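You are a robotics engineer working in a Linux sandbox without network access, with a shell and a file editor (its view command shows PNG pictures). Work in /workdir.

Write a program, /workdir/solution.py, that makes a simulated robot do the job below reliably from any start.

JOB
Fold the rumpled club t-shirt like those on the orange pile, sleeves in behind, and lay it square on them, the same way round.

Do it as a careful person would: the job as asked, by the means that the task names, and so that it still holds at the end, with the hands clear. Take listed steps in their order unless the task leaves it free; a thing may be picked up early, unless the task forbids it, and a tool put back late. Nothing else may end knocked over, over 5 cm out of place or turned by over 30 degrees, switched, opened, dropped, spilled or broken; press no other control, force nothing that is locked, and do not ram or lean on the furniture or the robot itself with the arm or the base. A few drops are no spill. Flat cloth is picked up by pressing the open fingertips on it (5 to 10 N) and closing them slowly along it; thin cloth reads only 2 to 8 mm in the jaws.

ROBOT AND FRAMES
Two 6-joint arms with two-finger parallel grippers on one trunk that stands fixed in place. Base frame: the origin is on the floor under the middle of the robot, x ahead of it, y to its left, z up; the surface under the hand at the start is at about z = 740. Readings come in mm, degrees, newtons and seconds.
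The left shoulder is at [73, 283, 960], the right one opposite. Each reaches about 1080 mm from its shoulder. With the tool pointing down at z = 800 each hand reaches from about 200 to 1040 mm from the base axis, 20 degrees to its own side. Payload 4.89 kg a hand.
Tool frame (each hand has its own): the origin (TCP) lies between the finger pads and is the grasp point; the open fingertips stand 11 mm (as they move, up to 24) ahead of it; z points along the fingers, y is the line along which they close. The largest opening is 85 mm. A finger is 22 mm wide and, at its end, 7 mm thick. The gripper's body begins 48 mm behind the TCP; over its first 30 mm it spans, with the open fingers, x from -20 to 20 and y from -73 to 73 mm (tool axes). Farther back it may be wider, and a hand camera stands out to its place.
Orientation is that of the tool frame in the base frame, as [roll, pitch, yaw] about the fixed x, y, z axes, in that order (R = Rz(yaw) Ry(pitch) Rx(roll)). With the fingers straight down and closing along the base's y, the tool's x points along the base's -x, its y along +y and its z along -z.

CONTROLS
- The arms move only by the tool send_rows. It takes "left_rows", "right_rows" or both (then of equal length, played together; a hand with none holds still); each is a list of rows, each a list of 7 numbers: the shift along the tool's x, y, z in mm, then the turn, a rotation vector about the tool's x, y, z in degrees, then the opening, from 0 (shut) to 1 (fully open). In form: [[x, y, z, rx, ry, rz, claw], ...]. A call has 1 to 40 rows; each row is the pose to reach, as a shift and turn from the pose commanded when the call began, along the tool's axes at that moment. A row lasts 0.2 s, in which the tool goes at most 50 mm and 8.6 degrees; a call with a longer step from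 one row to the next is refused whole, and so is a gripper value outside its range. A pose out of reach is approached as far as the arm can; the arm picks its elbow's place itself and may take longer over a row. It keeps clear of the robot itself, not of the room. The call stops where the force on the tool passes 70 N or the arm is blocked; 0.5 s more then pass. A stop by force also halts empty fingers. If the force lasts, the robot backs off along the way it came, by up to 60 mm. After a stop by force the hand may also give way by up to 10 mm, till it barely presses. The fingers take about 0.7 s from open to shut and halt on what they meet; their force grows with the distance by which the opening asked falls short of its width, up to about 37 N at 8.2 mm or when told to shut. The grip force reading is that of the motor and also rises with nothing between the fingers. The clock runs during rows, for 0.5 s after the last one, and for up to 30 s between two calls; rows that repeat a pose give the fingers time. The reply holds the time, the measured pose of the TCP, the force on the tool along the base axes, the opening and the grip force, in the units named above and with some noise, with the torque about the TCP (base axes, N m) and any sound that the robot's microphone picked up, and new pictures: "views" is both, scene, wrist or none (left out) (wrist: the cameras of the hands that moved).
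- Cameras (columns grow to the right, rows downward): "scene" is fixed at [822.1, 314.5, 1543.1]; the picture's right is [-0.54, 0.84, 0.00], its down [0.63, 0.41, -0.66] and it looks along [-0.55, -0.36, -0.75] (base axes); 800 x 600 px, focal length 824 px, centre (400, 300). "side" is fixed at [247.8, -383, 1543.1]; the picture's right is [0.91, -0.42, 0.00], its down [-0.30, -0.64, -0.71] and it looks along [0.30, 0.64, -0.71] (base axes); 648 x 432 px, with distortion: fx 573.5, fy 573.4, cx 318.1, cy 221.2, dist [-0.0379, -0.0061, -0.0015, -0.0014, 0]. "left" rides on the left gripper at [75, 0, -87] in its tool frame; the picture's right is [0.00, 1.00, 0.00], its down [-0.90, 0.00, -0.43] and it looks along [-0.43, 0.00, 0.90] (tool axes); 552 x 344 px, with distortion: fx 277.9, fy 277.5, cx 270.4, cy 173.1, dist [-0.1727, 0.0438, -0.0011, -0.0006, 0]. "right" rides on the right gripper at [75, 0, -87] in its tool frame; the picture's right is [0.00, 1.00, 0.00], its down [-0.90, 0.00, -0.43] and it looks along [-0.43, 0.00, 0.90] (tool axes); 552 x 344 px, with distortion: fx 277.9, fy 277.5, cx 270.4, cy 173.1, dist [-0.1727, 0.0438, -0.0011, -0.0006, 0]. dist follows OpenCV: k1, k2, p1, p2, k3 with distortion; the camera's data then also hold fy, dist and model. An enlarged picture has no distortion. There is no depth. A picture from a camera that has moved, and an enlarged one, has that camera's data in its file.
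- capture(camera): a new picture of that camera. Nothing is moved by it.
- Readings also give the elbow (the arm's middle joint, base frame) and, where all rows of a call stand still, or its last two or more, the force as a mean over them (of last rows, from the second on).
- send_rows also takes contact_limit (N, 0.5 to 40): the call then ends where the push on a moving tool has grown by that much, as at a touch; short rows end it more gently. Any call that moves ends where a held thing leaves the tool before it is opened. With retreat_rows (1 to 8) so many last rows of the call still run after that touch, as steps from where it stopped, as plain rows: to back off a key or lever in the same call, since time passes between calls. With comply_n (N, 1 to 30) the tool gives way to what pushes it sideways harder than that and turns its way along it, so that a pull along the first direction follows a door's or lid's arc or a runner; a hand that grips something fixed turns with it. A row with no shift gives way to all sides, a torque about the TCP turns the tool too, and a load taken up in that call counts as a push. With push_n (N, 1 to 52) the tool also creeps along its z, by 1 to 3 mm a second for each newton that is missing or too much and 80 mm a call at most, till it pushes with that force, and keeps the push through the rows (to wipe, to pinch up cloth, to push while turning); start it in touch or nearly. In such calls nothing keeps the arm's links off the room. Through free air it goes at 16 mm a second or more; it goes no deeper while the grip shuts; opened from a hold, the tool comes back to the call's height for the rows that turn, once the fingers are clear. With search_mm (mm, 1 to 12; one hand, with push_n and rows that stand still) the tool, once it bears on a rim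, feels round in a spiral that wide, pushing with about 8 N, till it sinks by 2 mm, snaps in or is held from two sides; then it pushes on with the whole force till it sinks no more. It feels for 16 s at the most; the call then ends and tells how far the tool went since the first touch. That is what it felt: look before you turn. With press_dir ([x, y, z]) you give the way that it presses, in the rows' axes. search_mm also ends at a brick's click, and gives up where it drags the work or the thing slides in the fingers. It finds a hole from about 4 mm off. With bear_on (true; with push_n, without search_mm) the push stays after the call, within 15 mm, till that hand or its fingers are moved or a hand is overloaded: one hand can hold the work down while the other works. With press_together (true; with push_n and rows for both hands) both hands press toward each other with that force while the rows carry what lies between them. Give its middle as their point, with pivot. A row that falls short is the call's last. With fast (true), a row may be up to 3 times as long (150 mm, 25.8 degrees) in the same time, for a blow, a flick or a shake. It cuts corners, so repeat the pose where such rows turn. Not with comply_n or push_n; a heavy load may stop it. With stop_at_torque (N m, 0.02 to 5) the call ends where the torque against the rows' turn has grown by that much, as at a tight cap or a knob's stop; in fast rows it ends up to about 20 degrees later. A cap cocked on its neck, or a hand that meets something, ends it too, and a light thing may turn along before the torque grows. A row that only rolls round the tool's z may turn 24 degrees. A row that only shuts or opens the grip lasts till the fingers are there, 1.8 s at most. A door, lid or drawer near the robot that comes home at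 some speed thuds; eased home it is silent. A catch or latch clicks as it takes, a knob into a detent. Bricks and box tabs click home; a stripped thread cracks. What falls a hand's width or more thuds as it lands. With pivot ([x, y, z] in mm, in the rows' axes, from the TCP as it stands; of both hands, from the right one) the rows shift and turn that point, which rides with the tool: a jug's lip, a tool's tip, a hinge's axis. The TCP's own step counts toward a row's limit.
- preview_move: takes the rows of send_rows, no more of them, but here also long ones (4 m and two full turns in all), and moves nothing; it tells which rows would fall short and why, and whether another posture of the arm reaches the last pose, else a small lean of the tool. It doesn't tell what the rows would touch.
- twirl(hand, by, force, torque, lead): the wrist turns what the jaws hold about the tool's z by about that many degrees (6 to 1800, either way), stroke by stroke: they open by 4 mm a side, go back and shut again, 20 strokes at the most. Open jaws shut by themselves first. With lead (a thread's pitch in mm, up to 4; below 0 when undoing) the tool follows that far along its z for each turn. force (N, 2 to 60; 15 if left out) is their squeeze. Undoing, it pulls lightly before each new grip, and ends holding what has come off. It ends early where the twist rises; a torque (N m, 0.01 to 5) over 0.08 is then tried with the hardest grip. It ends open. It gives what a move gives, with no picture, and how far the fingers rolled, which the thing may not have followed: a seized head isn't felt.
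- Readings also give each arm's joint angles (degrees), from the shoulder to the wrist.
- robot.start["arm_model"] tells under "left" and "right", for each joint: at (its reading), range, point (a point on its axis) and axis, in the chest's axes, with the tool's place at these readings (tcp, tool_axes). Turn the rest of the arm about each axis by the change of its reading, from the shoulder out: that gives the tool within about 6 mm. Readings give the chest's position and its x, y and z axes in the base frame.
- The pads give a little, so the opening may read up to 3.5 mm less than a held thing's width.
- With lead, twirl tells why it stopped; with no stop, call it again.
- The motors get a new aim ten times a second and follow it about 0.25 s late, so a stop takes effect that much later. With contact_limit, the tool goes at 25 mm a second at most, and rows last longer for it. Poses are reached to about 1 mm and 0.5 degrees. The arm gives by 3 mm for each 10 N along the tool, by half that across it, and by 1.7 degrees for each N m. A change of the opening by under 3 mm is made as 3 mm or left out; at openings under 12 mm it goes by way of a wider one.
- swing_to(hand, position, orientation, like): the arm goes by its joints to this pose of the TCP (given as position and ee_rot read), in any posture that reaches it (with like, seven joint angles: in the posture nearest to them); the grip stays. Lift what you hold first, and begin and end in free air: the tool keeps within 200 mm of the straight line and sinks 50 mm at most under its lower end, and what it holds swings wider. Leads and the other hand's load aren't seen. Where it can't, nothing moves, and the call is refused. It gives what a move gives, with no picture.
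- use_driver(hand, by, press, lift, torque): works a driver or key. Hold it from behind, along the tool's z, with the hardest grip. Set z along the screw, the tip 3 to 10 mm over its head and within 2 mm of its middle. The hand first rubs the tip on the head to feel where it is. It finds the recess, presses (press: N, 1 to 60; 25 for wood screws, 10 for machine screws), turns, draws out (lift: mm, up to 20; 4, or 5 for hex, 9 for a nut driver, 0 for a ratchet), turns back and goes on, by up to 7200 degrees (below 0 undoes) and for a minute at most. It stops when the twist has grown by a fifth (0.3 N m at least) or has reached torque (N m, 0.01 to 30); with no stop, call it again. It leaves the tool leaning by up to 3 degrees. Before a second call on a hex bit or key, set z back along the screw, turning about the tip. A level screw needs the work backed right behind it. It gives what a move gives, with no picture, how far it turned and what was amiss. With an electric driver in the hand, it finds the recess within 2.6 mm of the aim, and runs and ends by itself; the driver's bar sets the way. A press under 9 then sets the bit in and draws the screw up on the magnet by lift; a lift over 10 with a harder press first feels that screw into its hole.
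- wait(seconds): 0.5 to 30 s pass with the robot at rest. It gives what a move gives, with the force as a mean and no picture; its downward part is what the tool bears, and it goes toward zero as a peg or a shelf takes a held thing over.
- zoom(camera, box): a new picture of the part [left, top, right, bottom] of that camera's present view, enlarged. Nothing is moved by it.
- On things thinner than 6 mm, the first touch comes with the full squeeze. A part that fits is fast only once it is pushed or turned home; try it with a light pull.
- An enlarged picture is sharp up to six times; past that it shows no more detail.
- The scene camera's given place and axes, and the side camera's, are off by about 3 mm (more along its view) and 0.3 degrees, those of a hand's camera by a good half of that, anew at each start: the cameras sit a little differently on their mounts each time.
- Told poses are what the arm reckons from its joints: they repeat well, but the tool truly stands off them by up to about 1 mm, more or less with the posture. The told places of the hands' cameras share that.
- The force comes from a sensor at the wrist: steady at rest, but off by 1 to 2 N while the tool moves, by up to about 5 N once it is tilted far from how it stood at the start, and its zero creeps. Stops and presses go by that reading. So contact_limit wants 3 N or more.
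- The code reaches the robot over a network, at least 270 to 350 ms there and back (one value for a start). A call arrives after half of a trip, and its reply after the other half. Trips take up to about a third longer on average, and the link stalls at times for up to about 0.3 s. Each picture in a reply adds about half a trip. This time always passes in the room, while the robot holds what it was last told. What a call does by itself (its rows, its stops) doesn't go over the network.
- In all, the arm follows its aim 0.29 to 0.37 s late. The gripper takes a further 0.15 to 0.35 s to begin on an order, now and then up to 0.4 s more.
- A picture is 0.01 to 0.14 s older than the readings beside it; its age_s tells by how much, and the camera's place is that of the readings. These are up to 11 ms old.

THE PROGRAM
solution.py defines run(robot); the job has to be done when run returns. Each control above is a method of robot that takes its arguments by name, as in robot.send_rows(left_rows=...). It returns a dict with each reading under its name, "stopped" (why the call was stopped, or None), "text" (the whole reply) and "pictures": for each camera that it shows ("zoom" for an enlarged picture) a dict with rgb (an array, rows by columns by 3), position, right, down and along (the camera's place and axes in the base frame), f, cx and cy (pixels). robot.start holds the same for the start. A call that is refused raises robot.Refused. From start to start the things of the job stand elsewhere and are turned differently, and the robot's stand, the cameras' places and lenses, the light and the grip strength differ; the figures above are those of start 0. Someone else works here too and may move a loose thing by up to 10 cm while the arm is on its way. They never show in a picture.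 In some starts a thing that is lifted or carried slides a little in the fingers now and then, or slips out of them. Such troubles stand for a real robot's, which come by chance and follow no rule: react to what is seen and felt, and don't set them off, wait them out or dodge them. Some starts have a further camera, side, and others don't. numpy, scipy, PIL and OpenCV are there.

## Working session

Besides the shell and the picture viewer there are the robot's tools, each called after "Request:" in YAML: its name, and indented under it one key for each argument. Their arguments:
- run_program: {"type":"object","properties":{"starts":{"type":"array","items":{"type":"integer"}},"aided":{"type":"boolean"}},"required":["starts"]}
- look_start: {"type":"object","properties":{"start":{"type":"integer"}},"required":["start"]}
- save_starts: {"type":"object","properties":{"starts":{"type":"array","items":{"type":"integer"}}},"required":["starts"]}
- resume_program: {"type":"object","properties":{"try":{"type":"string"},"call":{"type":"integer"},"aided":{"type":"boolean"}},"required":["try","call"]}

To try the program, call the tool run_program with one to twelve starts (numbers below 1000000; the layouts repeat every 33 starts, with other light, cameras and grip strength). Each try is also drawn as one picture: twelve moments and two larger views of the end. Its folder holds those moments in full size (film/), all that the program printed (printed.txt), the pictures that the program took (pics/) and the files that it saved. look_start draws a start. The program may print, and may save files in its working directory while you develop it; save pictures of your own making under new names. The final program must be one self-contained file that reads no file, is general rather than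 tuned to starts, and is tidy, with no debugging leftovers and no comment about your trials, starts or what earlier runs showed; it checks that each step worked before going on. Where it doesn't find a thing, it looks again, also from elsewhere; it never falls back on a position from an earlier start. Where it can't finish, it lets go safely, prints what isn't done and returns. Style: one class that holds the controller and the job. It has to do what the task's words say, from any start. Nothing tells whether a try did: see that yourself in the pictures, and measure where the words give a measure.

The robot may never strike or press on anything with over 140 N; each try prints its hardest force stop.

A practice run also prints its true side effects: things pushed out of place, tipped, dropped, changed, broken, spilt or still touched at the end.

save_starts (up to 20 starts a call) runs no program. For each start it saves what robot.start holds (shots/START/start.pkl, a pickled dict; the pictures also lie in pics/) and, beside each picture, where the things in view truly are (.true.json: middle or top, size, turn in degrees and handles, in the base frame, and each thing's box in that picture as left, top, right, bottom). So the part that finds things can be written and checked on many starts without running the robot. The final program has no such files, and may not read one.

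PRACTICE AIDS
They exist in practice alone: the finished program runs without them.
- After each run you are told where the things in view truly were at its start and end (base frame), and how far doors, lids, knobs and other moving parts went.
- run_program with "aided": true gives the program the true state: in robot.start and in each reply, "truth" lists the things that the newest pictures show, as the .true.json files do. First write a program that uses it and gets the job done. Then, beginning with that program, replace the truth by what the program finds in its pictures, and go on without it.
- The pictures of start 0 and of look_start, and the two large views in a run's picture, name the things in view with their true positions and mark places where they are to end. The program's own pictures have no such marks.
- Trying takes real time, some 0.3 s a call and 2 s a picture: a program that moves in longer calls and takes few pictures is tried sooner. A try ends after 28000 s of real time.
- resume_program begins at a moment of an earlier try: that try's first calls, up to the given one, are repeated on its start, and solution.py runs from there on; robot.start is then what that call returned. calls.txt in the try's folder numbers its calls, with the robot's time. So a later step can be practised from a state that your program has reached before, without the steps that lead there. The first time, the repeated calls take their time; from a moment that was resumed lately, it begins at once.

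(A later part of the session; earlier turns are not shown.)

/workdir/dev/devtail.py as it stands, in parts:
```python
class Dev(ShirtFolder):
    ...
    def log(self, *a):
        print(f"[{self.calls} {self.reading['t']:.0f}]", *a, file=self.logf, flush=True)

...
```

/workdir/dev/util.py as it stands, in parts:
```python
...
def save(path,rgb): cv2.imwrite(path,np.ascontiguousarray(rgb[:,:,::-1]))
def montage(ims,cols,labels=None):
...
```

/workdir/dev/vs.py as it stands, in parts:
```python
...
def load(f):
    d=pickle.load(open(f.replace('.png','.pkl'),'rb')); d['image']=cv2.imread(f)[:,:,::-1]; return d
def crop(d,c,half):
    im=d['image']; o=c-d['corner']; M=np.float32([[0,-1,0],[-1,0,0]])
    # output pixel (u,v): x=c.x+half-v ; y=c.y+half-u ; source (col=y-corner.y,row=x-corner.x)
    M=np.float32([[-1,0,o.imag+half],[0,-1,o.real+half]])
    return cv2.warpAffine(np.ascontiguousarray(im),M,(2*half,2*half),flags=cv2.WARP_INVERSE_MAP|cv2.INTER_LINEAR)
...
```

View /workdir/pics/a.png

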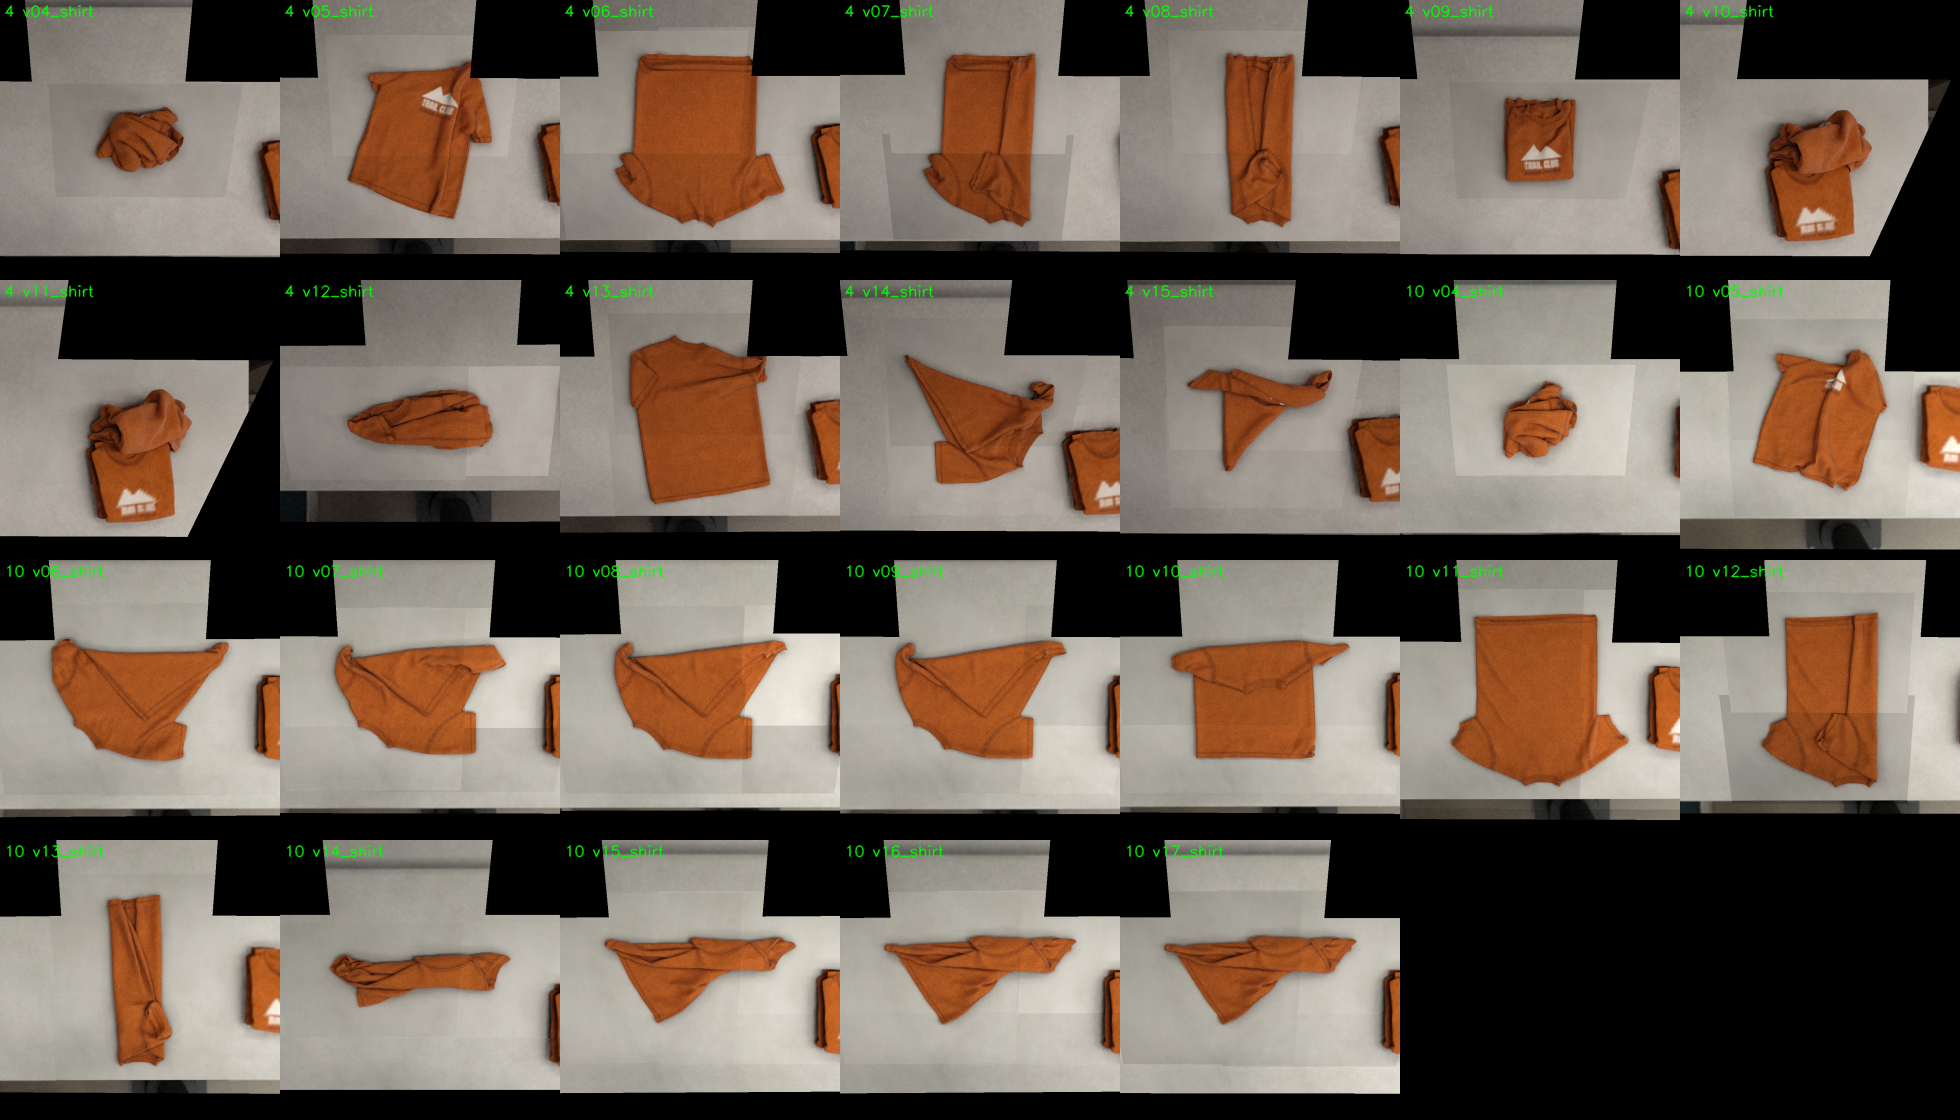

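```bash
cd /workdir/dev; python3 vs.py 014 12,14,16,19 shirt 9 220 400; cp ../pics/a.png ../pics/b.png; python3 vs.py 014 15,18 shirt,end 7 280 400; for k in 12 14 15 16 18 19; do echo == $k; grep -E "EVENT|LOOK|body" ../runs/014_start$k/log.txt | sed -E 's/\[\{.*//; s/np.complex128//' | cut -c1-110 | awk '{printf "%s ", $0; if ($0 ~ /EVENT/) print ""}' | sed -E 's/\[[0-9]+ [0-9]+\]//g' | cut -c1-200; done; cat ../runs/014_start4/calls.txt | sed -n 186,191p | cut -c1-400
```

```text
== 12
 LOOK 4 (31110, True, None)     body None packet None edge 131  EVENT toss 
 LOOK 5 (118139, True, (657.5910193460494+55.73930310659038j))     body (6.72, 396, -17, True) packet None edge 112  EVENT spread_by_hem 
 LOOK 6 (176120, True, None)     body (0.41, 486, 179, True) packet None edge 89  EVENT fold_flap 
 LOOK 7 (127389, True, None)     body None packet None edge 93  EVENT fold_flap 
 LOOK 8 (84277, True, None)     body None packet None edge 94  EVENT fold_in_half 
 LOOK 9 (42627, True, (627.8134616712244+117.56490817444806j))     body None packet (228, 191, 2) edge 353  EVENT stack 
 EVENT square True 
 EVENT lift_off 
 EVENT draw_out 
 LOOK 13 (39469, True, None)     body None packet None edge 161  EVENT toss 
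 LOOK 14 (88474, True, None)     body None packet None edge 294  EVENT toss 
 LOOK 15 (124634, False, None)     body None packet None edge 161  EVENT toss 
 LOOK 16 (131029, True, None)     body None packet None edge 200  EVENT toss 
 LOOK 17 (101470, False, None)     body None packet None edge 226  EVENT spread_by_hem 
 LOOK 18 (143175, True, (648.3987550630102+199.2400066935381j))     body (5.59, 500, 173, True) packet None edge 125  EVENT spread_by_hem 
 EVENT toss 
 LOOK 19 (102276, True, None)     body None packet None edge 217 
== 14
 LOOK 4 (30871, True, None)     body None packet None edge 210  EVENT toss 
 LOOK 5 (114483, True, (699.0850065586287+50.8435633901621j))     body None packet None edge 63  EVENT spread_by_hem 
 EVENT TROUBLE the left hand holds no cloth 
 EVENT draw_out 
 LOOK 6 (55907, True, None)     body None packet None edge 97  EVENT toss 
 LOOK 7 (95088, True, None)     body None packet None edge 199  EVENT spread_by_hem 
 LOOK 8 (136837, True, (532.1363190072367+140.1226257816332j))     body (1.96, 456, -176, True) packet None edge 65  EVENT spread_by_hem 
 EVENT toss 
 LOOK 9 (105993, True, (642.6401021688853+180.3032789441163j))     body None packet None edge 127  EVENT spread_by_hem 
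 LOOK 10 (134869, True, None)     body None packet None edge 17  EVENT toss 
 LOOK 11 (96616, True, None)     body None packet None edge 163  EVENT toss 
 LOOK 12 (126501, True, None)     body (7.78, 355, -1, False) packet None edge 106  EVENT spread_by_hem 
 LOOK 13 (158873, True, (520.1722936342828+121.26852360386518j))     body (0.76, 478, 179, True) packet None edge 49  EVENT spread_by_hem 
 EVENT toss 
 LOOK 14 (110002, False, (676.532364537749+201.89320126744678j))     body None packet None edge 152  EVENT spread_by_hem 
 LOOK 15 (148652, True, None)     body (2.77, 461, 19, True) packet None edge 50 
== 15
 LOOK 4 (30737, True, None)     body None packet None edge 196  EVENT toss 
 EVENT draw_out 
 LOOK 5 (71324, True, None)     body None packet None edge 158  EVENT toss 
 EVENT draw_out 
 LOOK 6 (67846, True, None)     body None packet None edge 161  EVENT toss 
 LOOK 7 (101438, True, None)     body None packet None edge 162  EVENT toss 
 LOOK 8 (126516, False, None)     body (8.16, 350, 3, False) packet None edge 130  EVENT spread_by_hem 
 LOOK 9 (171353, True, None)     body (0.28, 486, -178, True) packet None edge 10  EVENT drag 
 LOOK 10 (170043, True, None)     body (0.33, 483, -178, True) packet None edge 25  EVENT fold_flap 
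 LOOK 11 (126682, True, None)     body None packet None edge 26  EVENT fold_flap 
 EVENT TROUBLE the left hand holds no cloth 
 LOOK 12 (107463, True, None)     body None packet None edge 30  EVENT fold_flap 
 LOOK 13 (87711, True, None)     body None packet None edge 31  EVENT fold_in_half 
 LOOK 14 (45176, True, (741.0423219301432+337.42641398425997j))     body None packet (228, 203, 5) edge 215  EVENT stack 
 EVENT square False 
 EVENT lift_off 
 EVENT draw_out 
 LOOK 18 (40543, True, None)     body None packet None edge 105 
== 16
 LOOK 4 (31153, True, None)     body None packet None edge 237  EVENT toss 
 LOOK 5 (132849, True, (650.9763890556831+78.83188594195636j))     body (4.79, 426, -21, True) packet None edge 98  EVENT spread_by_hem 
 EVENT toss 
 LOOK 6 (115915, True, None)     body None packet None edge 189  EVENT toss 
 LOOK 7 (111284, True, None)     body None packet None edge 201  EVENT toss 
 LOOK 8 (75874, True, None)     body None packet None edge 304  EVENT toss 
 LOOK 9 (93044, True, None)     body None packet None edge 281  EVENT spread_by_hem 
 LOOK 10 (135766, True, None)     body None packet None edge 104  EVENT spread_by_hem 
 LOOK 11 (144355, True, None)     body (1.33, 478, 179, True) packet None edge 87  EVENT spread_by_hem 
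 LOOK 12 (153304, True, None)     body (1.27, 481, -179, True) packet None edge 94  EVENT fold_flap 
 LOOK 13 (119647, True, None)     body None packet None edge 96  EVENT fold_flap 
 LOOK 14 (88713, True, None)     body None packet None edge 97  EVENT fold_in_half 
 LOOK 15 (45471, True, (627.678193369063+138.29406634275847j))     body None packet (235, 197, 3) edge 351  EVENT stack 
 EVENT square True 
== 18
 LOOK 4 (30454, True, None)     body None packet None edge 184  EVENT toss 
 LOOK 5 (108610, True, None)     body None packet None edge 163  EVENT spread_by_hem 
 LOOK 6 (170718, True, None)     body (0.39, 489, -179, True) packet None edge 44  EVENT fold_flap 
 LOOK 7 (120537, True, None)     body None packet None edge 44  EVENT fold_flap 
 EVENT TROUBLE the left hand holds no cloth 
 LOOK 8 (105331, True, None)     body None packet None edge 48  EVENT fold_flap 
 LOOK 9 (84379, True, None)     body None packet None edge 48  EVENT fold_in_half 
 LOOK 10 (44319, True, (687.1101049530404+391.413868245064j))     body None packet (235, 194, 4) edge 263  EVENT stack 
 EVENT square False 
 EVENT lift_off 
 EVENT draw_out 
 LOOK 14 (38549, True, (546.3568251630408+380.8721312787079j))     body None packet None edge 90  EVENT toss 
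 LOOK 15 (80804, True, (775.7140387850916+510.98646530531755j))     body None packet None edge 192  EVENT toss 
 EVENT draw_out 
 LOOK 16 (58096, True, (578.0420392198156+431.65297624378553j))     body None packet (465, 137, 22) edge 130  EVENT toss 
 LOOK 17 (94666, True, None)     body None packet None edge 203 
== 19
 LOOK 4 (30853, True, None)     body None packet None edge 248  EVENT toss 
 LOOK 5 (110079, True, (658.5535258750742+52.34746884511005j))     body None packet None edge 81  EVENT spread_by_hem 
 LOOK 6 (157705, True, None)     body (2.37, 486, -175, True) packet None edge 50  EVENT spread_by_hem 
 LOOK 7 (149526, True, None)     body (1.48, 486, -177, True) packet None edge 41  EVENT spread_by_hem 
 LOOK 8 (154364, True, None)     body (1.28, 486, 180, True) packet None edge 37  EVENT fold_flap 
 LOOK 9 (122959, True, None)     body None packet None edge 38  EVENT fold_flap 
 LOOK 10 (85394, True, None)     body None packet None edge 42  EVENT fold_in_half 
 LOOK 11 (45803, True, (607.4179527191254+78.97539344739376j))     body None packet (235, 200, 5) edge 298  EVENT stack 
 EVENT TROUBLE the right hand holds no cloth 
 EVENT draw_out 
 LOOK 12 (46160, True, None)     body None packet None edge 127  EVENT toss 
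 LOOK 13 (94407, True, None)     body None packet None edge 170  EVENT toss 
 LOOK 14 (110956, True, None)     body None packet None edge 143  EVENT toss 
 LOOK 15 (104260, True, None)     body None packet None edge 165  EVENT toss 
 LOOK 16 (98499, True, None)     body None packet None edge 183  EVENT spread_by_hem 
 LOOK 17 (130288, False, (625.5949508066401-1.5659157090360523j))     body None packet None edge 72 
186 233.5 s send_rows
187 233.9 s preview_move
188 242.7 s send_rows
189 243.0 s preview_move
190 247.6 s send_rows
191 247.9 s preview_move
```

View /workdir/pics/b.png

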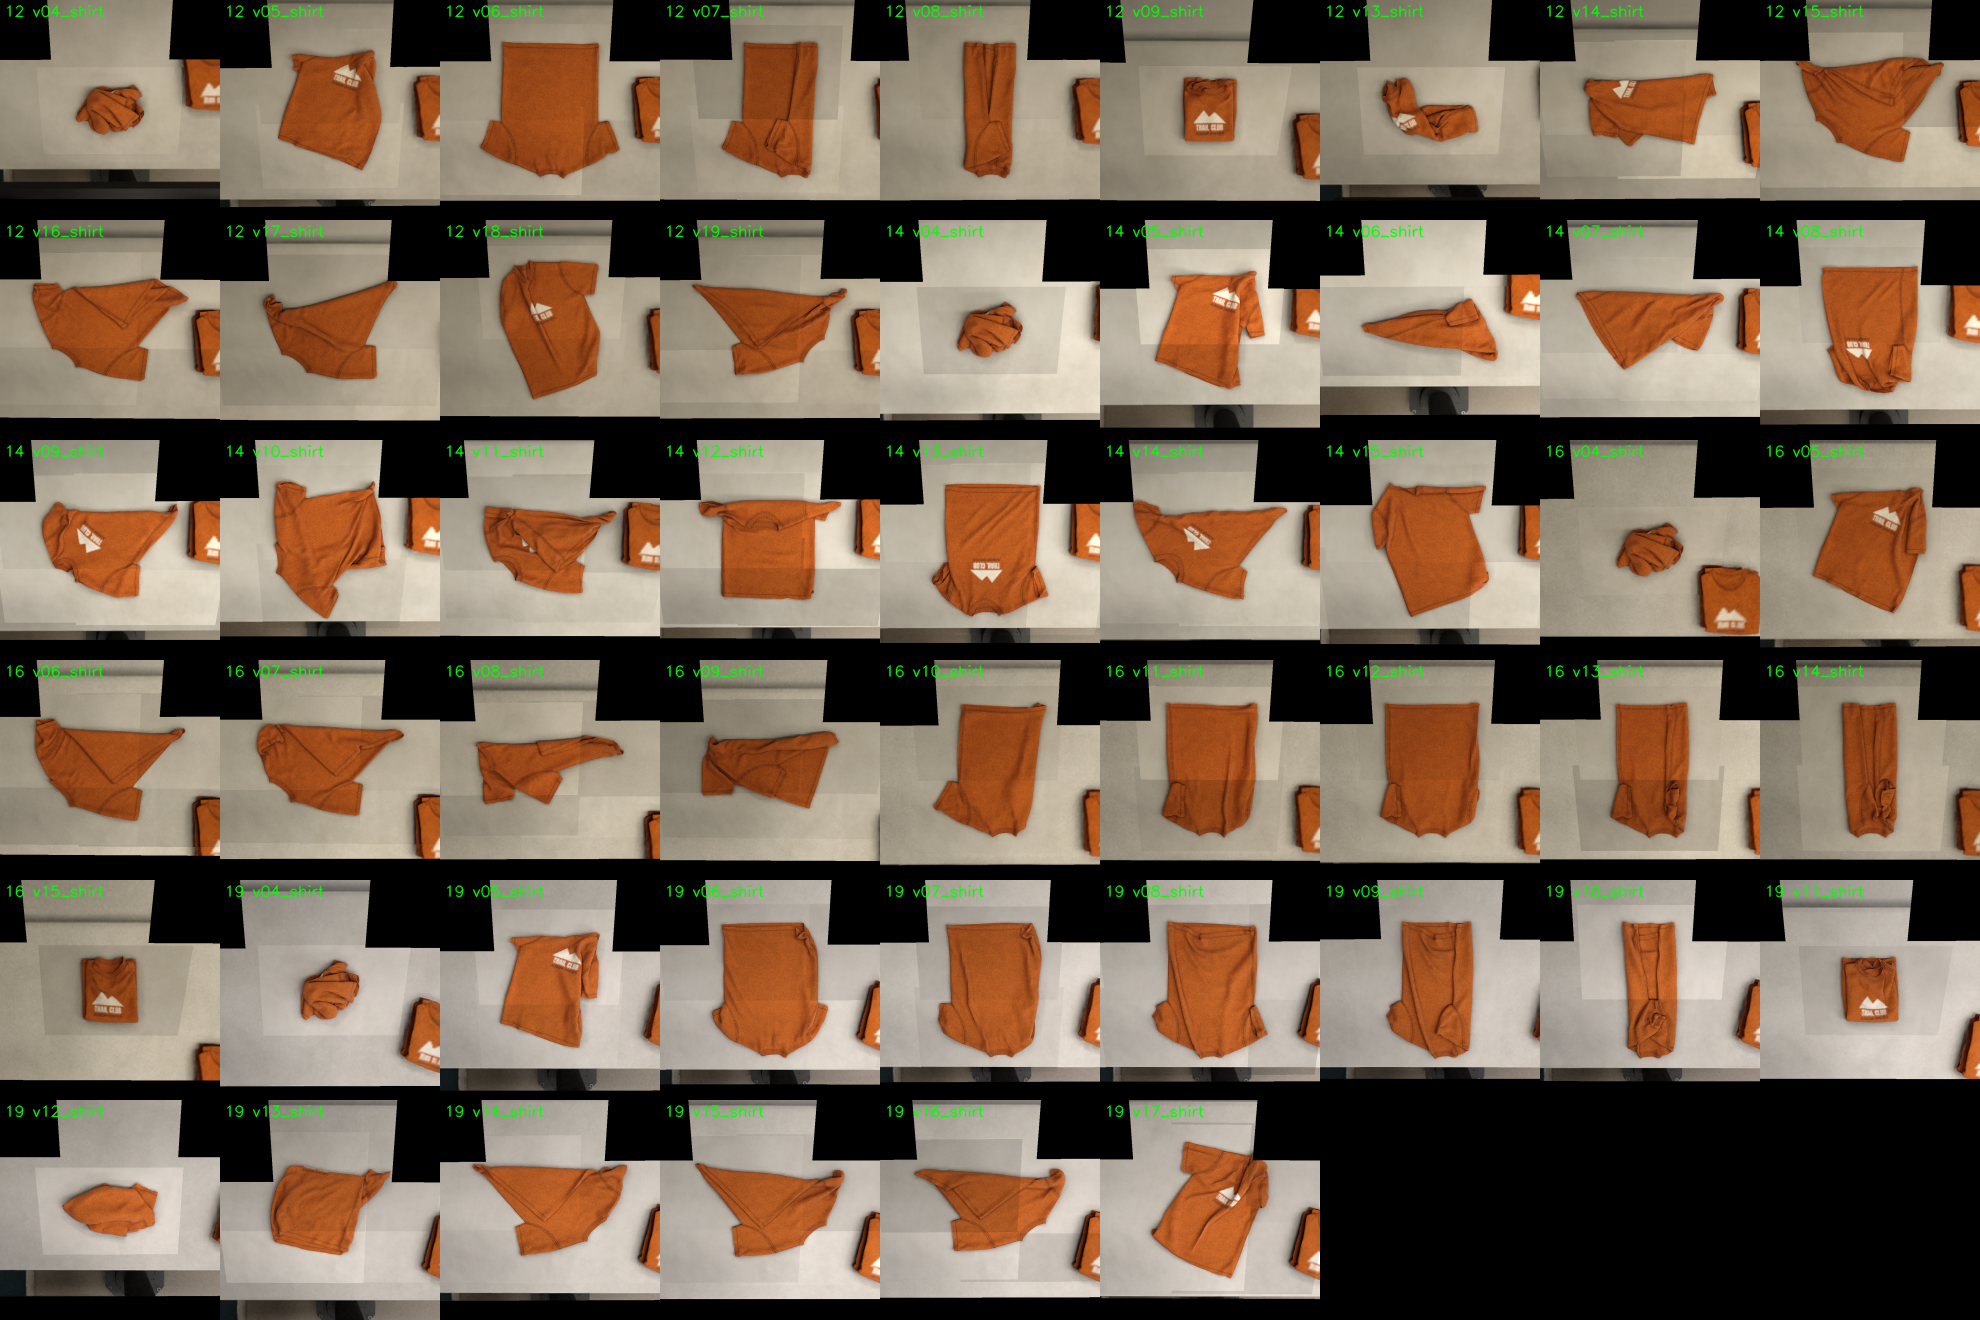

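View /workdir/pics/a.png

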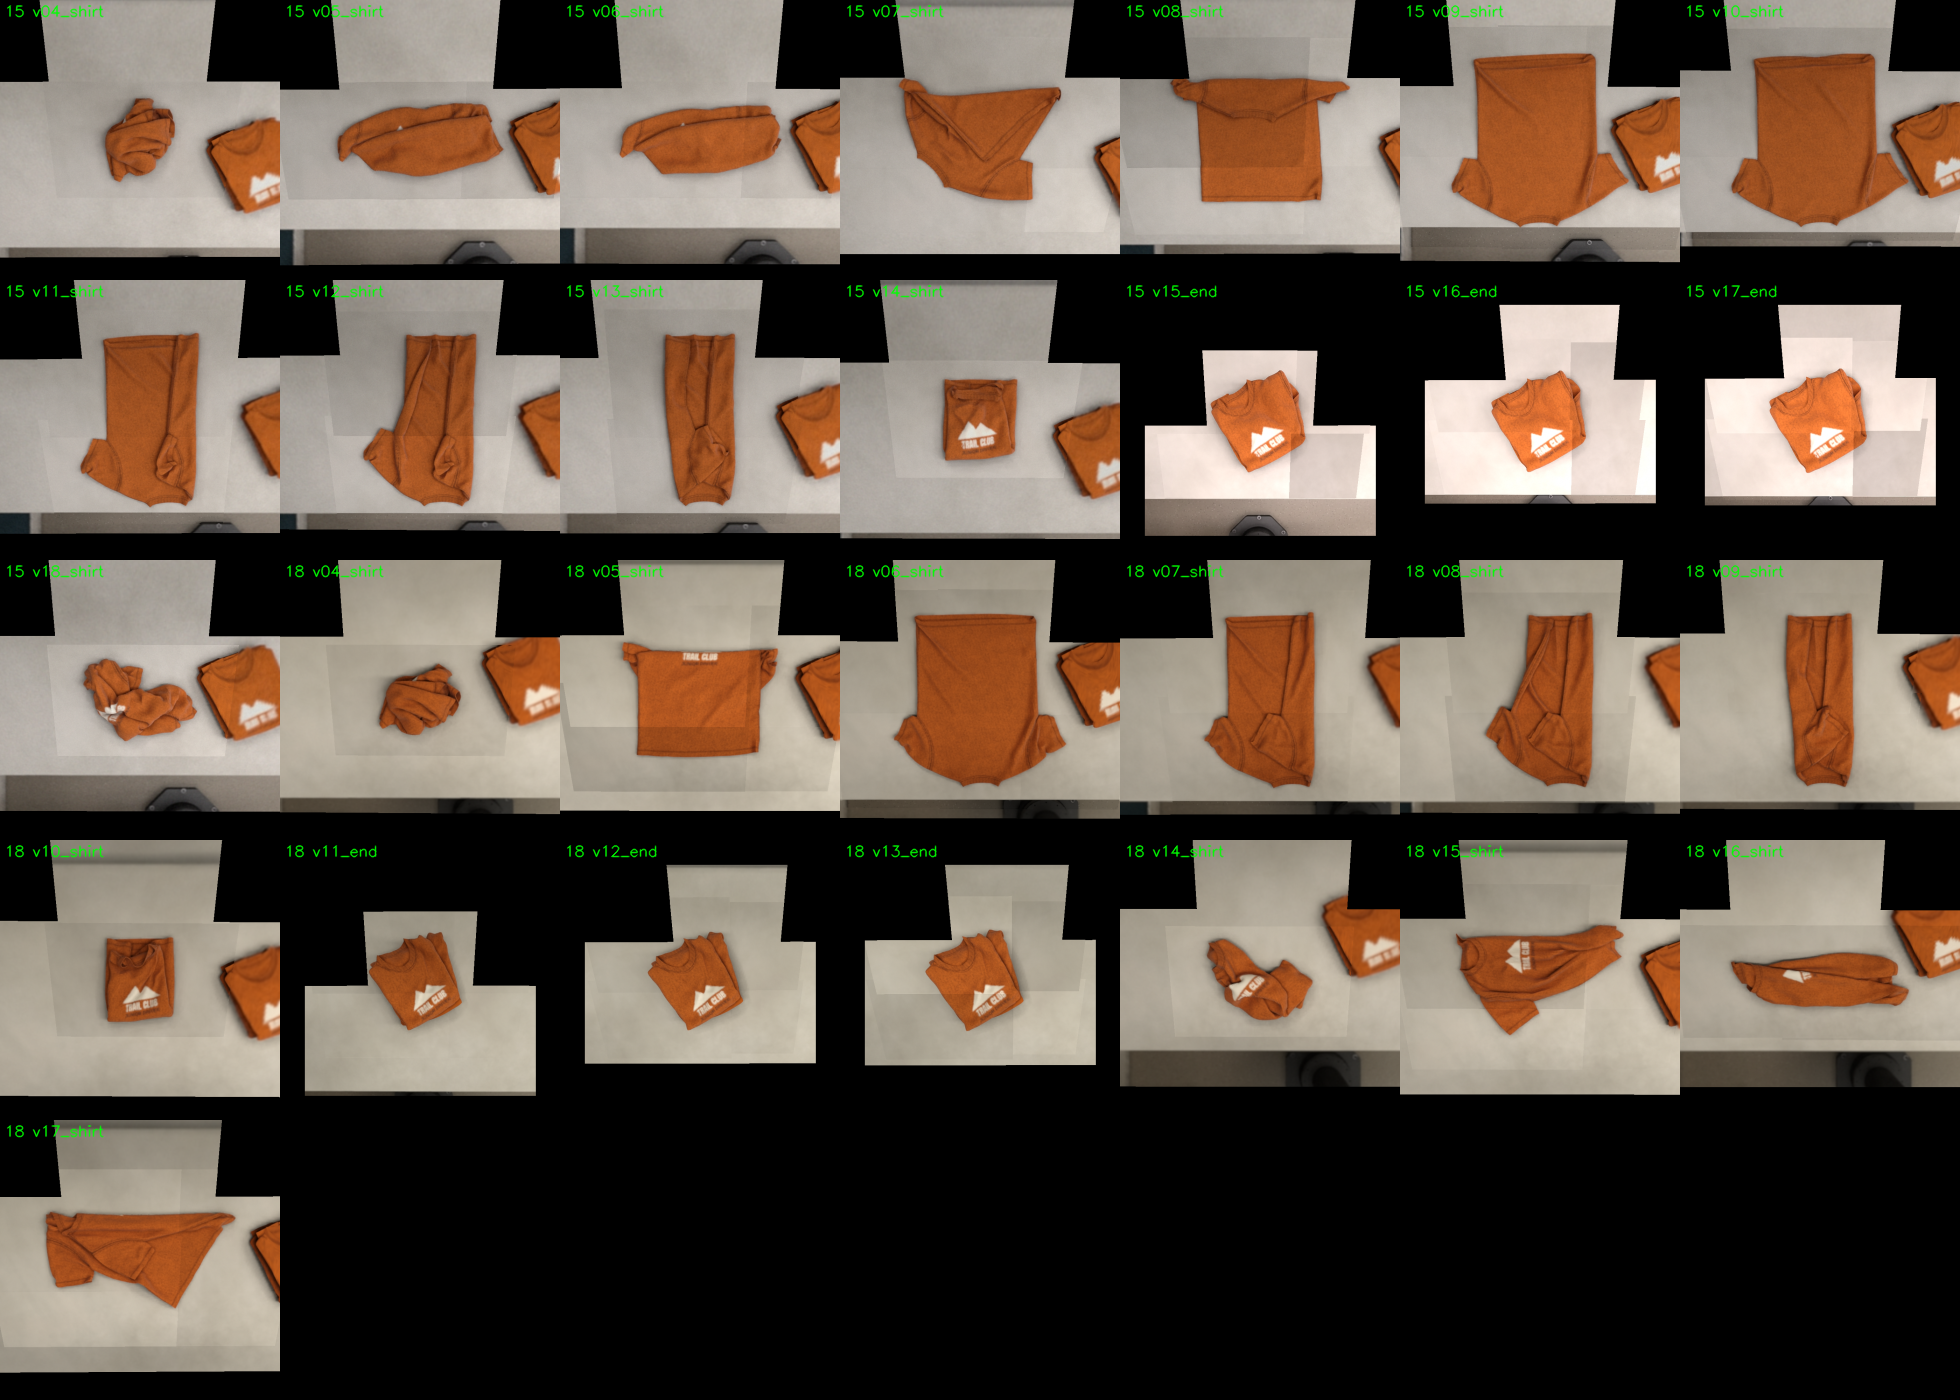

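```bash
cd /workdir/dev; python3 - <<'E'
from vs import *
ims=[];lab=[]
for k in (2,5,6,9,12,16,15,18):
    fs=sorted(glob.glob(f'../runs/014_start{k}/v*.png'))
    i=[j for j,f in enumerate(fs) if f.endswith('end.png')][2]
    for f,half in ((fs[i-4],270),(fs[i-3],160),(fs[i],160)):
        d=load(f); c=d['corner']+d['shape'][0]/2*(1+1j)
        ims.append(cv2.resize(crop(d,c,half),(330,330),interpolation=cv2.INTER_AREA)); lab.append(f'{k} '+os.path.basename(f)[:-4])
save('../pics/a.png',montage(ims,6,lab))
E
for k in 2 5 6 9 12 16 15 18; do grep -E "END" ../runs/014_start$k/log.txt | head -1 | cut -c1-900; done
```

```text
[209 246] END True [{'name': 'orange t-shirt', 'centre': [674.0, -156.0, 796.0], 'top_z': 822.0, 'own_corners': [[761.0, -131.0, 803.0], [806.0, -178.0, 787.0], [671.0, -129.0, 815.0], [649.0, -105.0, 801.0]], 'lies_open': 0.25, 'neck': [797.0, -165.0, 791.0]}, {'name': 'folded orange t-shirt', 'centre': [682.0, -155.0, 771.0], 'yaw': -85.0, 'foot_top_z': [761.0, 781.0]}, {'name': 'folded orange t-shirt', 'centre': [694.0, -147.0, 750.0], 'yaw': -87.0, 'foot_top_z': [738.0, 762.0]}]
[207 243] END True [{'name': 'orange t-shirt', 'centre': [443.0, -363.0, 795.0], 'top_z': 821.0, 'own_corners': [[530.0, -350.0, 806.0], [566.0, -428.0, 784.0], [465.0, -311.0, 812.0], [444.0, -338.0, 793.0]], 'lies_open': 0.26, 'neck': [559.0, -383.0, 788.0]}, {'name': 'folded orange t-shirt', 'centre': [442.0, -366.0, 771.0], 'yaw': -94.0, 'foot_top_z': [761.0, 781.0]}, {'name': 'folded orange t-shirt', 'centre': [451.0, -367.0, 750.0], 'yaw': -97.0, 'foot_top_z': [738.0, 762.0]}]
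[206 249] END True [{'name': 'orange t-shirt', 'centre': [539.0, -366.0, 796.0], 'top_z': 822.0, 'own_corners': [[647.0, -316.0, 793.0], [672.0, -379.0, 786.0], [576.0, -299.0, 810.0], [531.0, -364.0, 791.0]], 'lies_open': 0.25, 'neck': [654.0, -341.0, 793.0]}, {'name': 'folded orange t-shirt', 'centre': [550.0, -370.0, 771.0], 'yaw': -80.0, 'foot_top_z': [761.0, 781.0]}, {'name': 'folded orange t-shirt', 'centre': [561.0, -358.0, 750.0], 'yaw': -83.0, 'foot_top_z': [738.0, 762.0]}]
[207 256] END True [{'name': 'orange t-shirt', 'centre': [554.0, -249.0, 796.0], 'top_z': 830.0, 'own_corners': [[625.0, -169.0, 790.0], [680.0, -241.0, 790.0], [542.0, -211.0, 804.0], [599.0, -263.0, 789.0]], 'lies_open': 0.27, 'neck': [658.0, -193.0, 795.0]}, {'name': 'folded orange t-shirt', 'centre': [559.0, -253.0, 771.0], 'yaw': -58.0, 'foot_top_z': [761.0, 781.0]}, {'name': 'folded orange t-shirt', 'centre': [565.0, -244.0, 750.0], 'yaw': -61.0, 'foot_top_z': [738.0, 762.0]}]
[208 262] END True [{'name': 'orange t-shirt', 'centre': [541.0, -289.0, 795.0], 'top_z': 820.0, 'own_corners': [[630.0, -240.0, 809.0], [653.0, -334.0, 785.0], [596.0, -231.0, 805.0], [565.0, -308.0, 798.0]], 'lies_open': 0.25, 'neck': [661.0, -291.0, 787.0]}, {'name': 'folded orange t-shirt', 'centre': [541.0, -295.0, 771.0], 'yaw': -88.0, 'foot_top_z': [761.0, 781.0]}, {'name': 'folded orange t-shirt', 'centre': [550.0, -289.0, 750.0], 'yaw': -91.0, 'foot_top_z': [738.0, 762.0]}]
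[421 545] END True [{'name': 'orange t-shirt', 'centre': [349.0, -292.0, 796.0], 'top_z': 819.0, 'own_corners': [[480.0, -232.0, 783.0], [447.0, -344.0, 801.0], [329.0, -344.0, 790.0], [358.0, -306.0, 792.0]], 'lies_open': 0.26, 'neck': [466.0, -299.0, 790.0]}, {'name': 'folded orange t-shirt', 'centre': [361.0, -287.0, 771.0], 'yaw': -90.0, 'foot_top_z': [761.0, 781.0]}, {'name': 'folded orange t-shirt', 'centre': [370.0, -284.0, 750.0], 'yaw': -93.0, 'foot_top_z': [738.0, 762.0]}]
[371 486] END False [{'name': 'orange t-shirt', 'centre': [693.0, -25.0, 792.0], 'top_z': 817.0, 'own_corners': [[774.0, 75.0, 794.0], [829.0, -89.0, 742.0], [784.0, -25.0, 792.0], [698.0, -37.0, 786.0]], 'lies_open': 0.31, 'neck': [779.0, 56.0, 789.0]}, {'name': 'folded orange t-shirt', 'centre': [696.0, -17.0, 771.0], 'yaw': -66.0, 'foot_top_z': [761.0, 781.0]}, {'name': 'folded orange t-shirt', 'centre': [704.0, -8.0, 750.0], 'yaw': -68.0, 'foot_top_z': [738.0, 762.0]}]
[259 312] END False [{'name': 'orange t-shirt', 'centre': [698.0, 35.0, 796.0], 'top_z': 822.0, 'own_corners': [[776.0, 125.0, 785.0], [848.0, 0.0, 785.0], [706.0, 98.0, 799.0], [717.0, 6.0, 792.0]], 'lies_open': 0.27, 'neck': [790.0, 108.0, 789.0]}, {'name': 'folded orange t-shirt', 'centre': [704.0, 29.0, 771.0], 'yaw': -66.0, 'foot_top_z': [761.0, 781.0]}, {'name': 'folded orange t-shirt', 'centre': [711.0, 37.0, 750.0], 'yaw': -68.0, 'foot_top_z': [738.0, 762.0]}]
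```

View /workdir/pics/a.png

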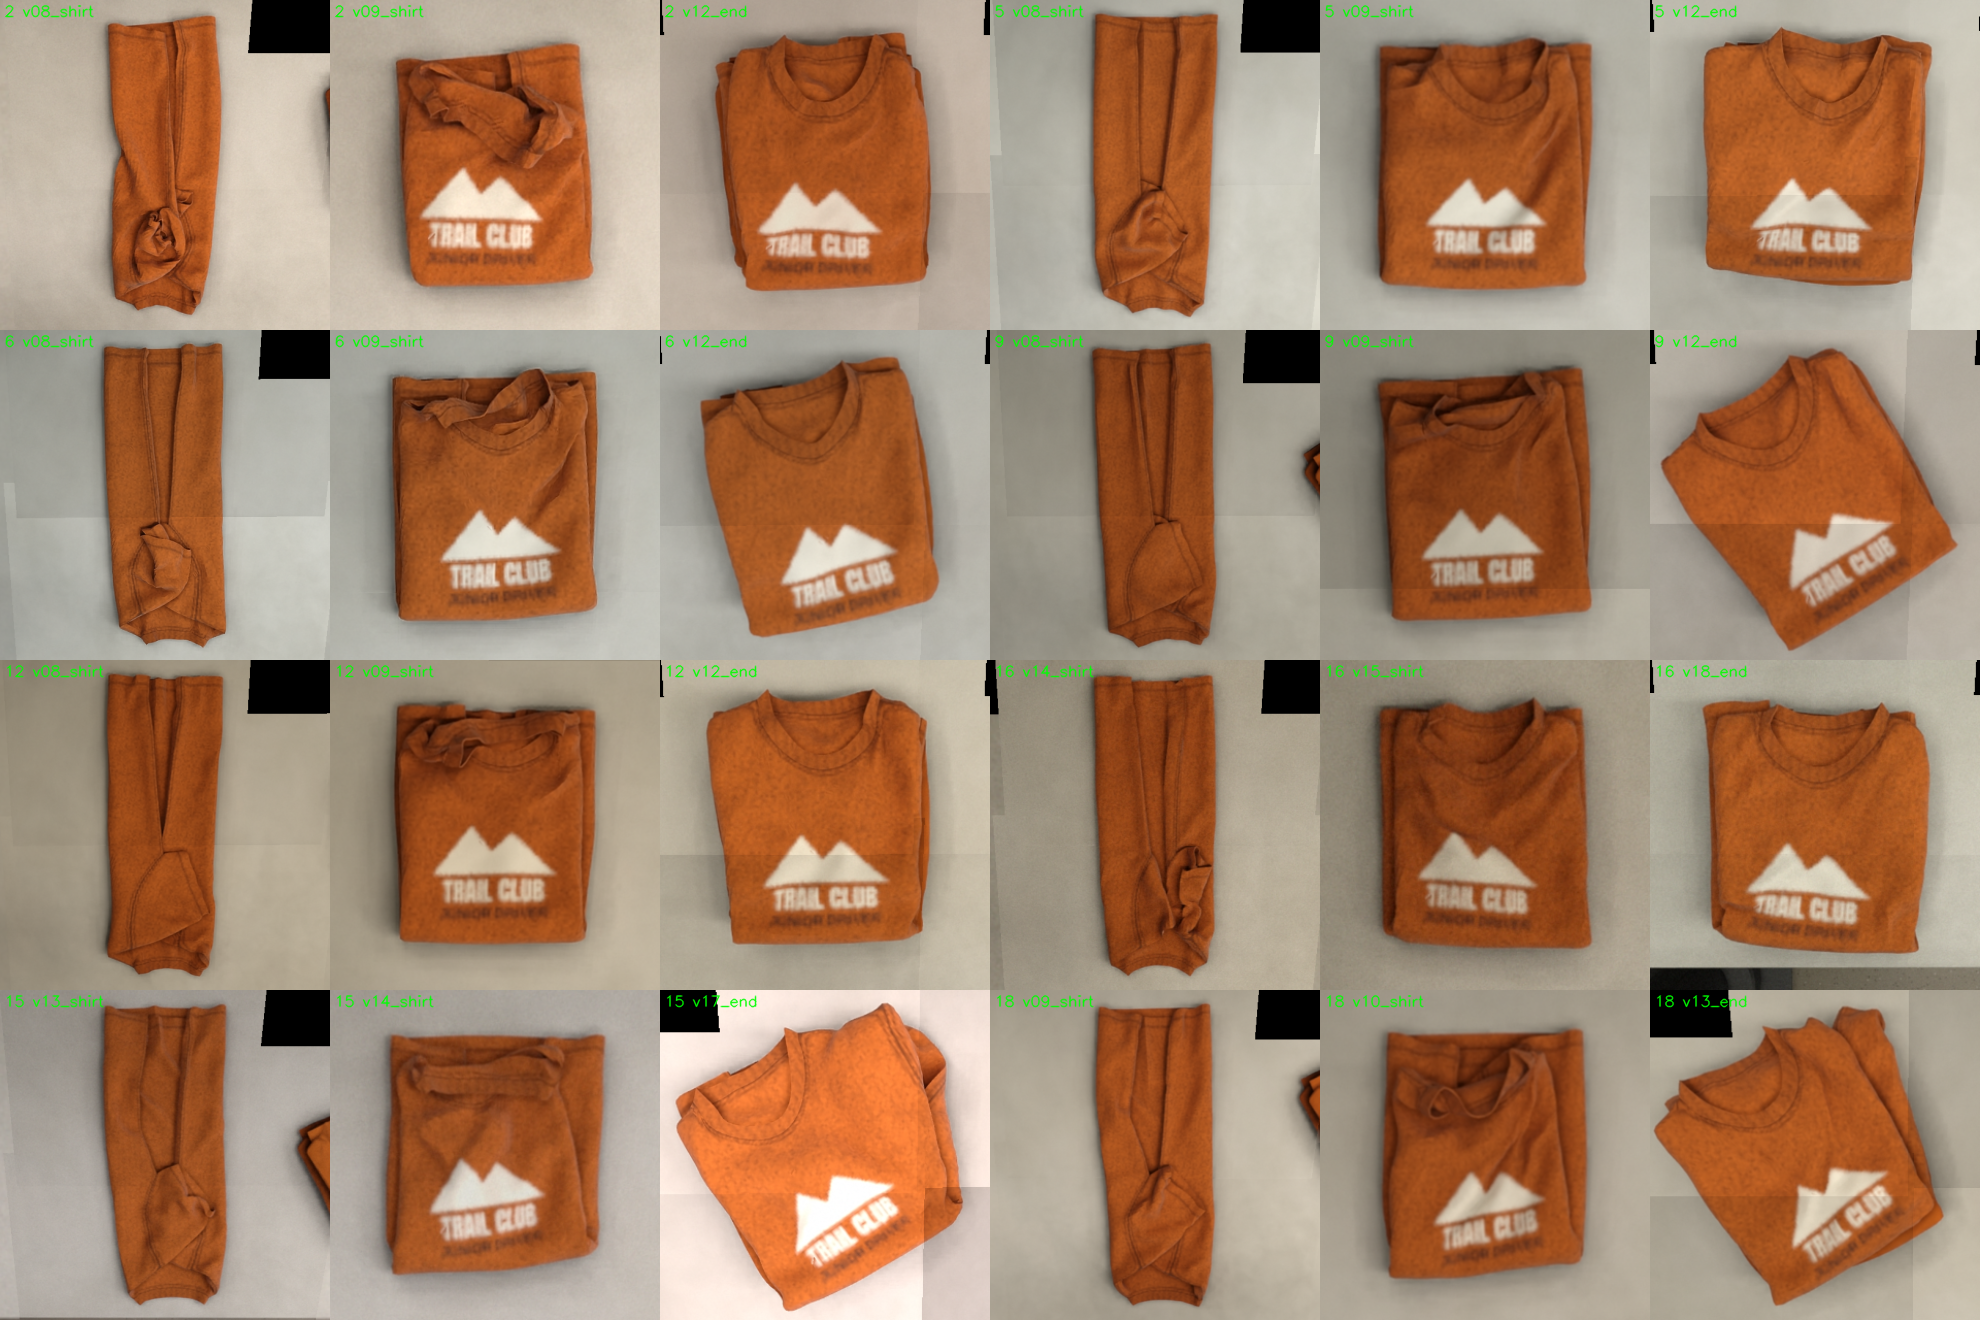

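```bash
cd /workdir/dev; for k in 2 5 6 9 12 16 15 18; do echo == $k; grep -A8 "EVENT stack" ../runs/014_start$k/log.txt | head -9 | grep -E "play" | sed -n 4,6p | cut -c1-220; done
cat > stereo.py <<'E'
import sys
from vs import *
from scipy.ndimage import map_coordinates
def heights(a,b,c,half=150,zs=np.arange(736,840,1.5)):
    X,Y=np.meshgrid(c.real+half-np.arange(2*half),c.imag+half-np.arange(2*half),indexing='ij')
    P=X+1j*Y; cost=[]
    G=[]
    for d in (a,b):
        g=np.log(d['image'].astype(np.float32).sum(2)+10); g=cv2.GaussianBlur(g,(0,0),0.9)-cv2.GaussianBlur(g,(0,0),3.5); G.append(g)
    for z in zs:
        S=[]
        for d,g in zip((a,b),G):
            e=complex(*d['eye'][:2]); q=e+(P-e)*(d['eye'][2]-d['z'])/(d['eye'][2]-z)-d['corner']
            S.append(map_coordinates(g,[q.real,q.imag],order=1))
        bl=lambda v:cv2.GaussianBlur(v,(0,0),7)
        cost.append(bl(S[0]*S[1])/np.sqrt(bl(S[0]**2)*bl(S[1]**2)+1e-12))
    cost=np.array(cost); return zs[cost.argmax(0)],cost.max(0)
if __name__=='__main__':
  ims=[];lab=[]
  for k in sys.argv[2].split(','):
    fs=sorted(glob.glob(f'../runs/{sys.argv[1]}_start{k}/v*_{sys.argv[3]}.png'))
    if not fs: continue
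    a,b=load(fs[-3]),load(fs[-2]); c=b['corner']+b['shape'][0]/2*(1+1j)
    h,q=heights(a,b,c)
    col=cv2.applyColorMap(np.uint8(np.clip((h-770)/60,0,1)*255),cv2.COLORMAP_JET)[...,::-1].copy(); col[q<0.3]=0
    m=h[70:230,80:220][q[70:230,80:220]>0.3]
    ims+=[crop(b,c,150),col]; lab+=[k,str(np.percentile(m,[5,50,95]).round())]
  save('../pics/a.png',montage(ims,6,lab))
E
python3 stereo.py 014 2,5,6,9,12,16 end; cp ../pics/a.png ../pics/b.png; python3 stereo.py 014 2,5,6 pile; python3 -c "
import cv2,numpy as np
cv2.imwrite('../pics/a.png',np.vstack([cv2.imread('../pics/b.png'),cv2.imread('../pics/a.png')]))"
```

```text
== 2
[183 224]   play 10 {'push_n': 6}  | l [684, 292, 746, -86, -3, 0] w4.4 g36 F[-2, -1, 6] | r [693, 146, 749, 93, -3, 0] w8.0 g19 F[-3, 0, 6]
[185 230]   play 24   | l [795, -74, 1028, -85, -10, 2] w4.4 g36 F[0, 0, 0] | r [808, -219, 1030, 95, -6, -1] w7.6 g18 F[1, 0, 0]
[187 234]   play 14   | l [576, -93, 792, -85, -6, 0] w4.4 g36 F[1, 0, 1] | r [587, -238, 794, 94, -6, 0] w7.6 g18 F[3, 0, 4]
== 5
[181 219]   play 10 {'push_n': 6}  | l [596, 139, 748, -92, -3, 0] w6.4 g17 F[-2, -1, 6] | r [591, -24, 748, 88, -4, 0] w6.1 g22 F[-3, 0, 6]
[183 226]   play 27   | l [578, -294, 1035, -95, -10, 5] w6.1 g16 F[0, 1, 0] | r [567, -456, 1038, 85, -6, 1] w5.2 g40 F[0, 0, 0]
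[185 230]   play 16   | l [350, -276, 788, -95, -7, 1] w6.4 g17 F[5, 0, 9] | r [338, -438, 789, 86, 0, 0] w5.5 g40 F[5, -1, 12]
== 6
[180 226]   play 10 {'push_n': 6}  | l [590, 138, 746, -90, -3, 0] w7.6 g12 F[-3, -1, 7] | r [590, -15, 748, 90, -3, 0] w6.8 g12 F[-2, 1, 8]
[182 232]   play 25   | l [658, -276, 1037, -81, -15, 9] w7.2 g12 F[0, -1, -1] | r [685, -428, 1038, 100, -6, -1] w4.3 g31 F[0, 1, 1]
[184 236]   play 14   | l [431, -315, 788, -80, -6, -1] w7.6 g13 F[2, 0, 2] | r [457, -464, 790, 99, -7, -1] w4.7 g30 F[4, 1, 8]
== 9
[181 232]   play 10 {'push_n': 6}  | l [579, 209, 748, -88, -3, 0] w7.1 g16 F[-3, -1, 6] | r [585, 51, 747, 92, -3, -1] w6.5 g14 F[-3, -1, 7]
[183 238]   play 23   | l [625, -119, 1040, -59, -5, -3] w6.8 g14 F[0, 0, 0] | r [706, -253, 1041, 121, -5, -3] w4.8 g23 F[-1, 0, 0]
[185 242]   play 15   | l [429, -239, 793, -59, -5, -3] w7.1 g15 F[2, 0, 2] | r [514, -372, 793, 121, -6, -3] w5.3 g23 F[2, 0, 5]
== 12
[182 238]   play 10 {'push_n': 6}  | l [588, 193, 747, -91, -3, 0] w6.4 g28 F[-3, -1, 6] | r [585, 40, 747, 90, -3, 0] w4.8 g42 F[-2, 0, 6]
[184 244]   play 25   | l [664, -214, 1029, -89, -8, 2] w6.4 g26 F[1, 0, -1] | r [665, -366, 1033, 92, -6, 0] w4.4 g42 F[0, 1, 0]
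[186 249]   play 15   | l [440, -221, 790, -88, -6, 0] w6.4 g26 F[2, 1, 1] | r [444, -371, 791, 92, -7, 0] w4.4 g42 F[2, 1, 4]
== 16
[395 520]   play 10 {'push_n': 6}  | l [588, 207, 747, -89, -3, 0] w5.2 g20 F[-4, -1, 8] | r [592, 50, 748, 91, -3, 0] w7.1 g27 F[-2, 1, 6]
[397 526]   play 27   | l [488, -209, 1041, -91, -6, 0] w4.8 g20 F[0, -1, 0] | r [485, -367, 1039, 89, -6, 0] w6.7 g27 F[1, 0, 0]
[399 531]   play 16   | l [260, -206, 791, -90, -6, 0] w4.8 g20 F[1, 0, 1] | r [258, -364, 793, 89, 12, 6] w6.7 g26 F[2, 0, 5]
== 15
[344 456]   play 10 {'push_n': 6}  | l [707, 414, 748, -92, -3, 0] w7.6 g19 F[-2, 0, 5] | r [700, 250, 747, 88, -3, -4] w5.6 g5 F[-3, 1, 7]
[345 463]   play 2   | r [700, 250, 749, 88, -3, -4] w5.6 g6 F[0, -1, 2]
[347 469]   play 21   | l [771, 103, 1029, -66, -5, -3] w7.3 g17 F[0, 0, 0] | r [836, -48, 1028, 114, -5, -2] w2.8 g35 F[0, 0, 0]
== 18
[232 286]   play 10 {'push_n': 6}  | l [653, 473, 748, -90, -3, 0] w7.9 g19 F[-2, -1, 7] | r [652, 317, 748, 89, -3, -9] w2.9 g11 F[-3, 1, 7]
[233 288]   play 2   | r [651, 317, 750, 89, -3, -9] w1.5 g33 F[-1, 0, 1]
[235 294]   play 22   | l [787, 146, 1043, -66, -6, -2] w7.7 g18 F[1, -1, 0] | r [852, 4, 1041, 114, -12, -6] w1.5 g34 F[0, 0, -1]
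```

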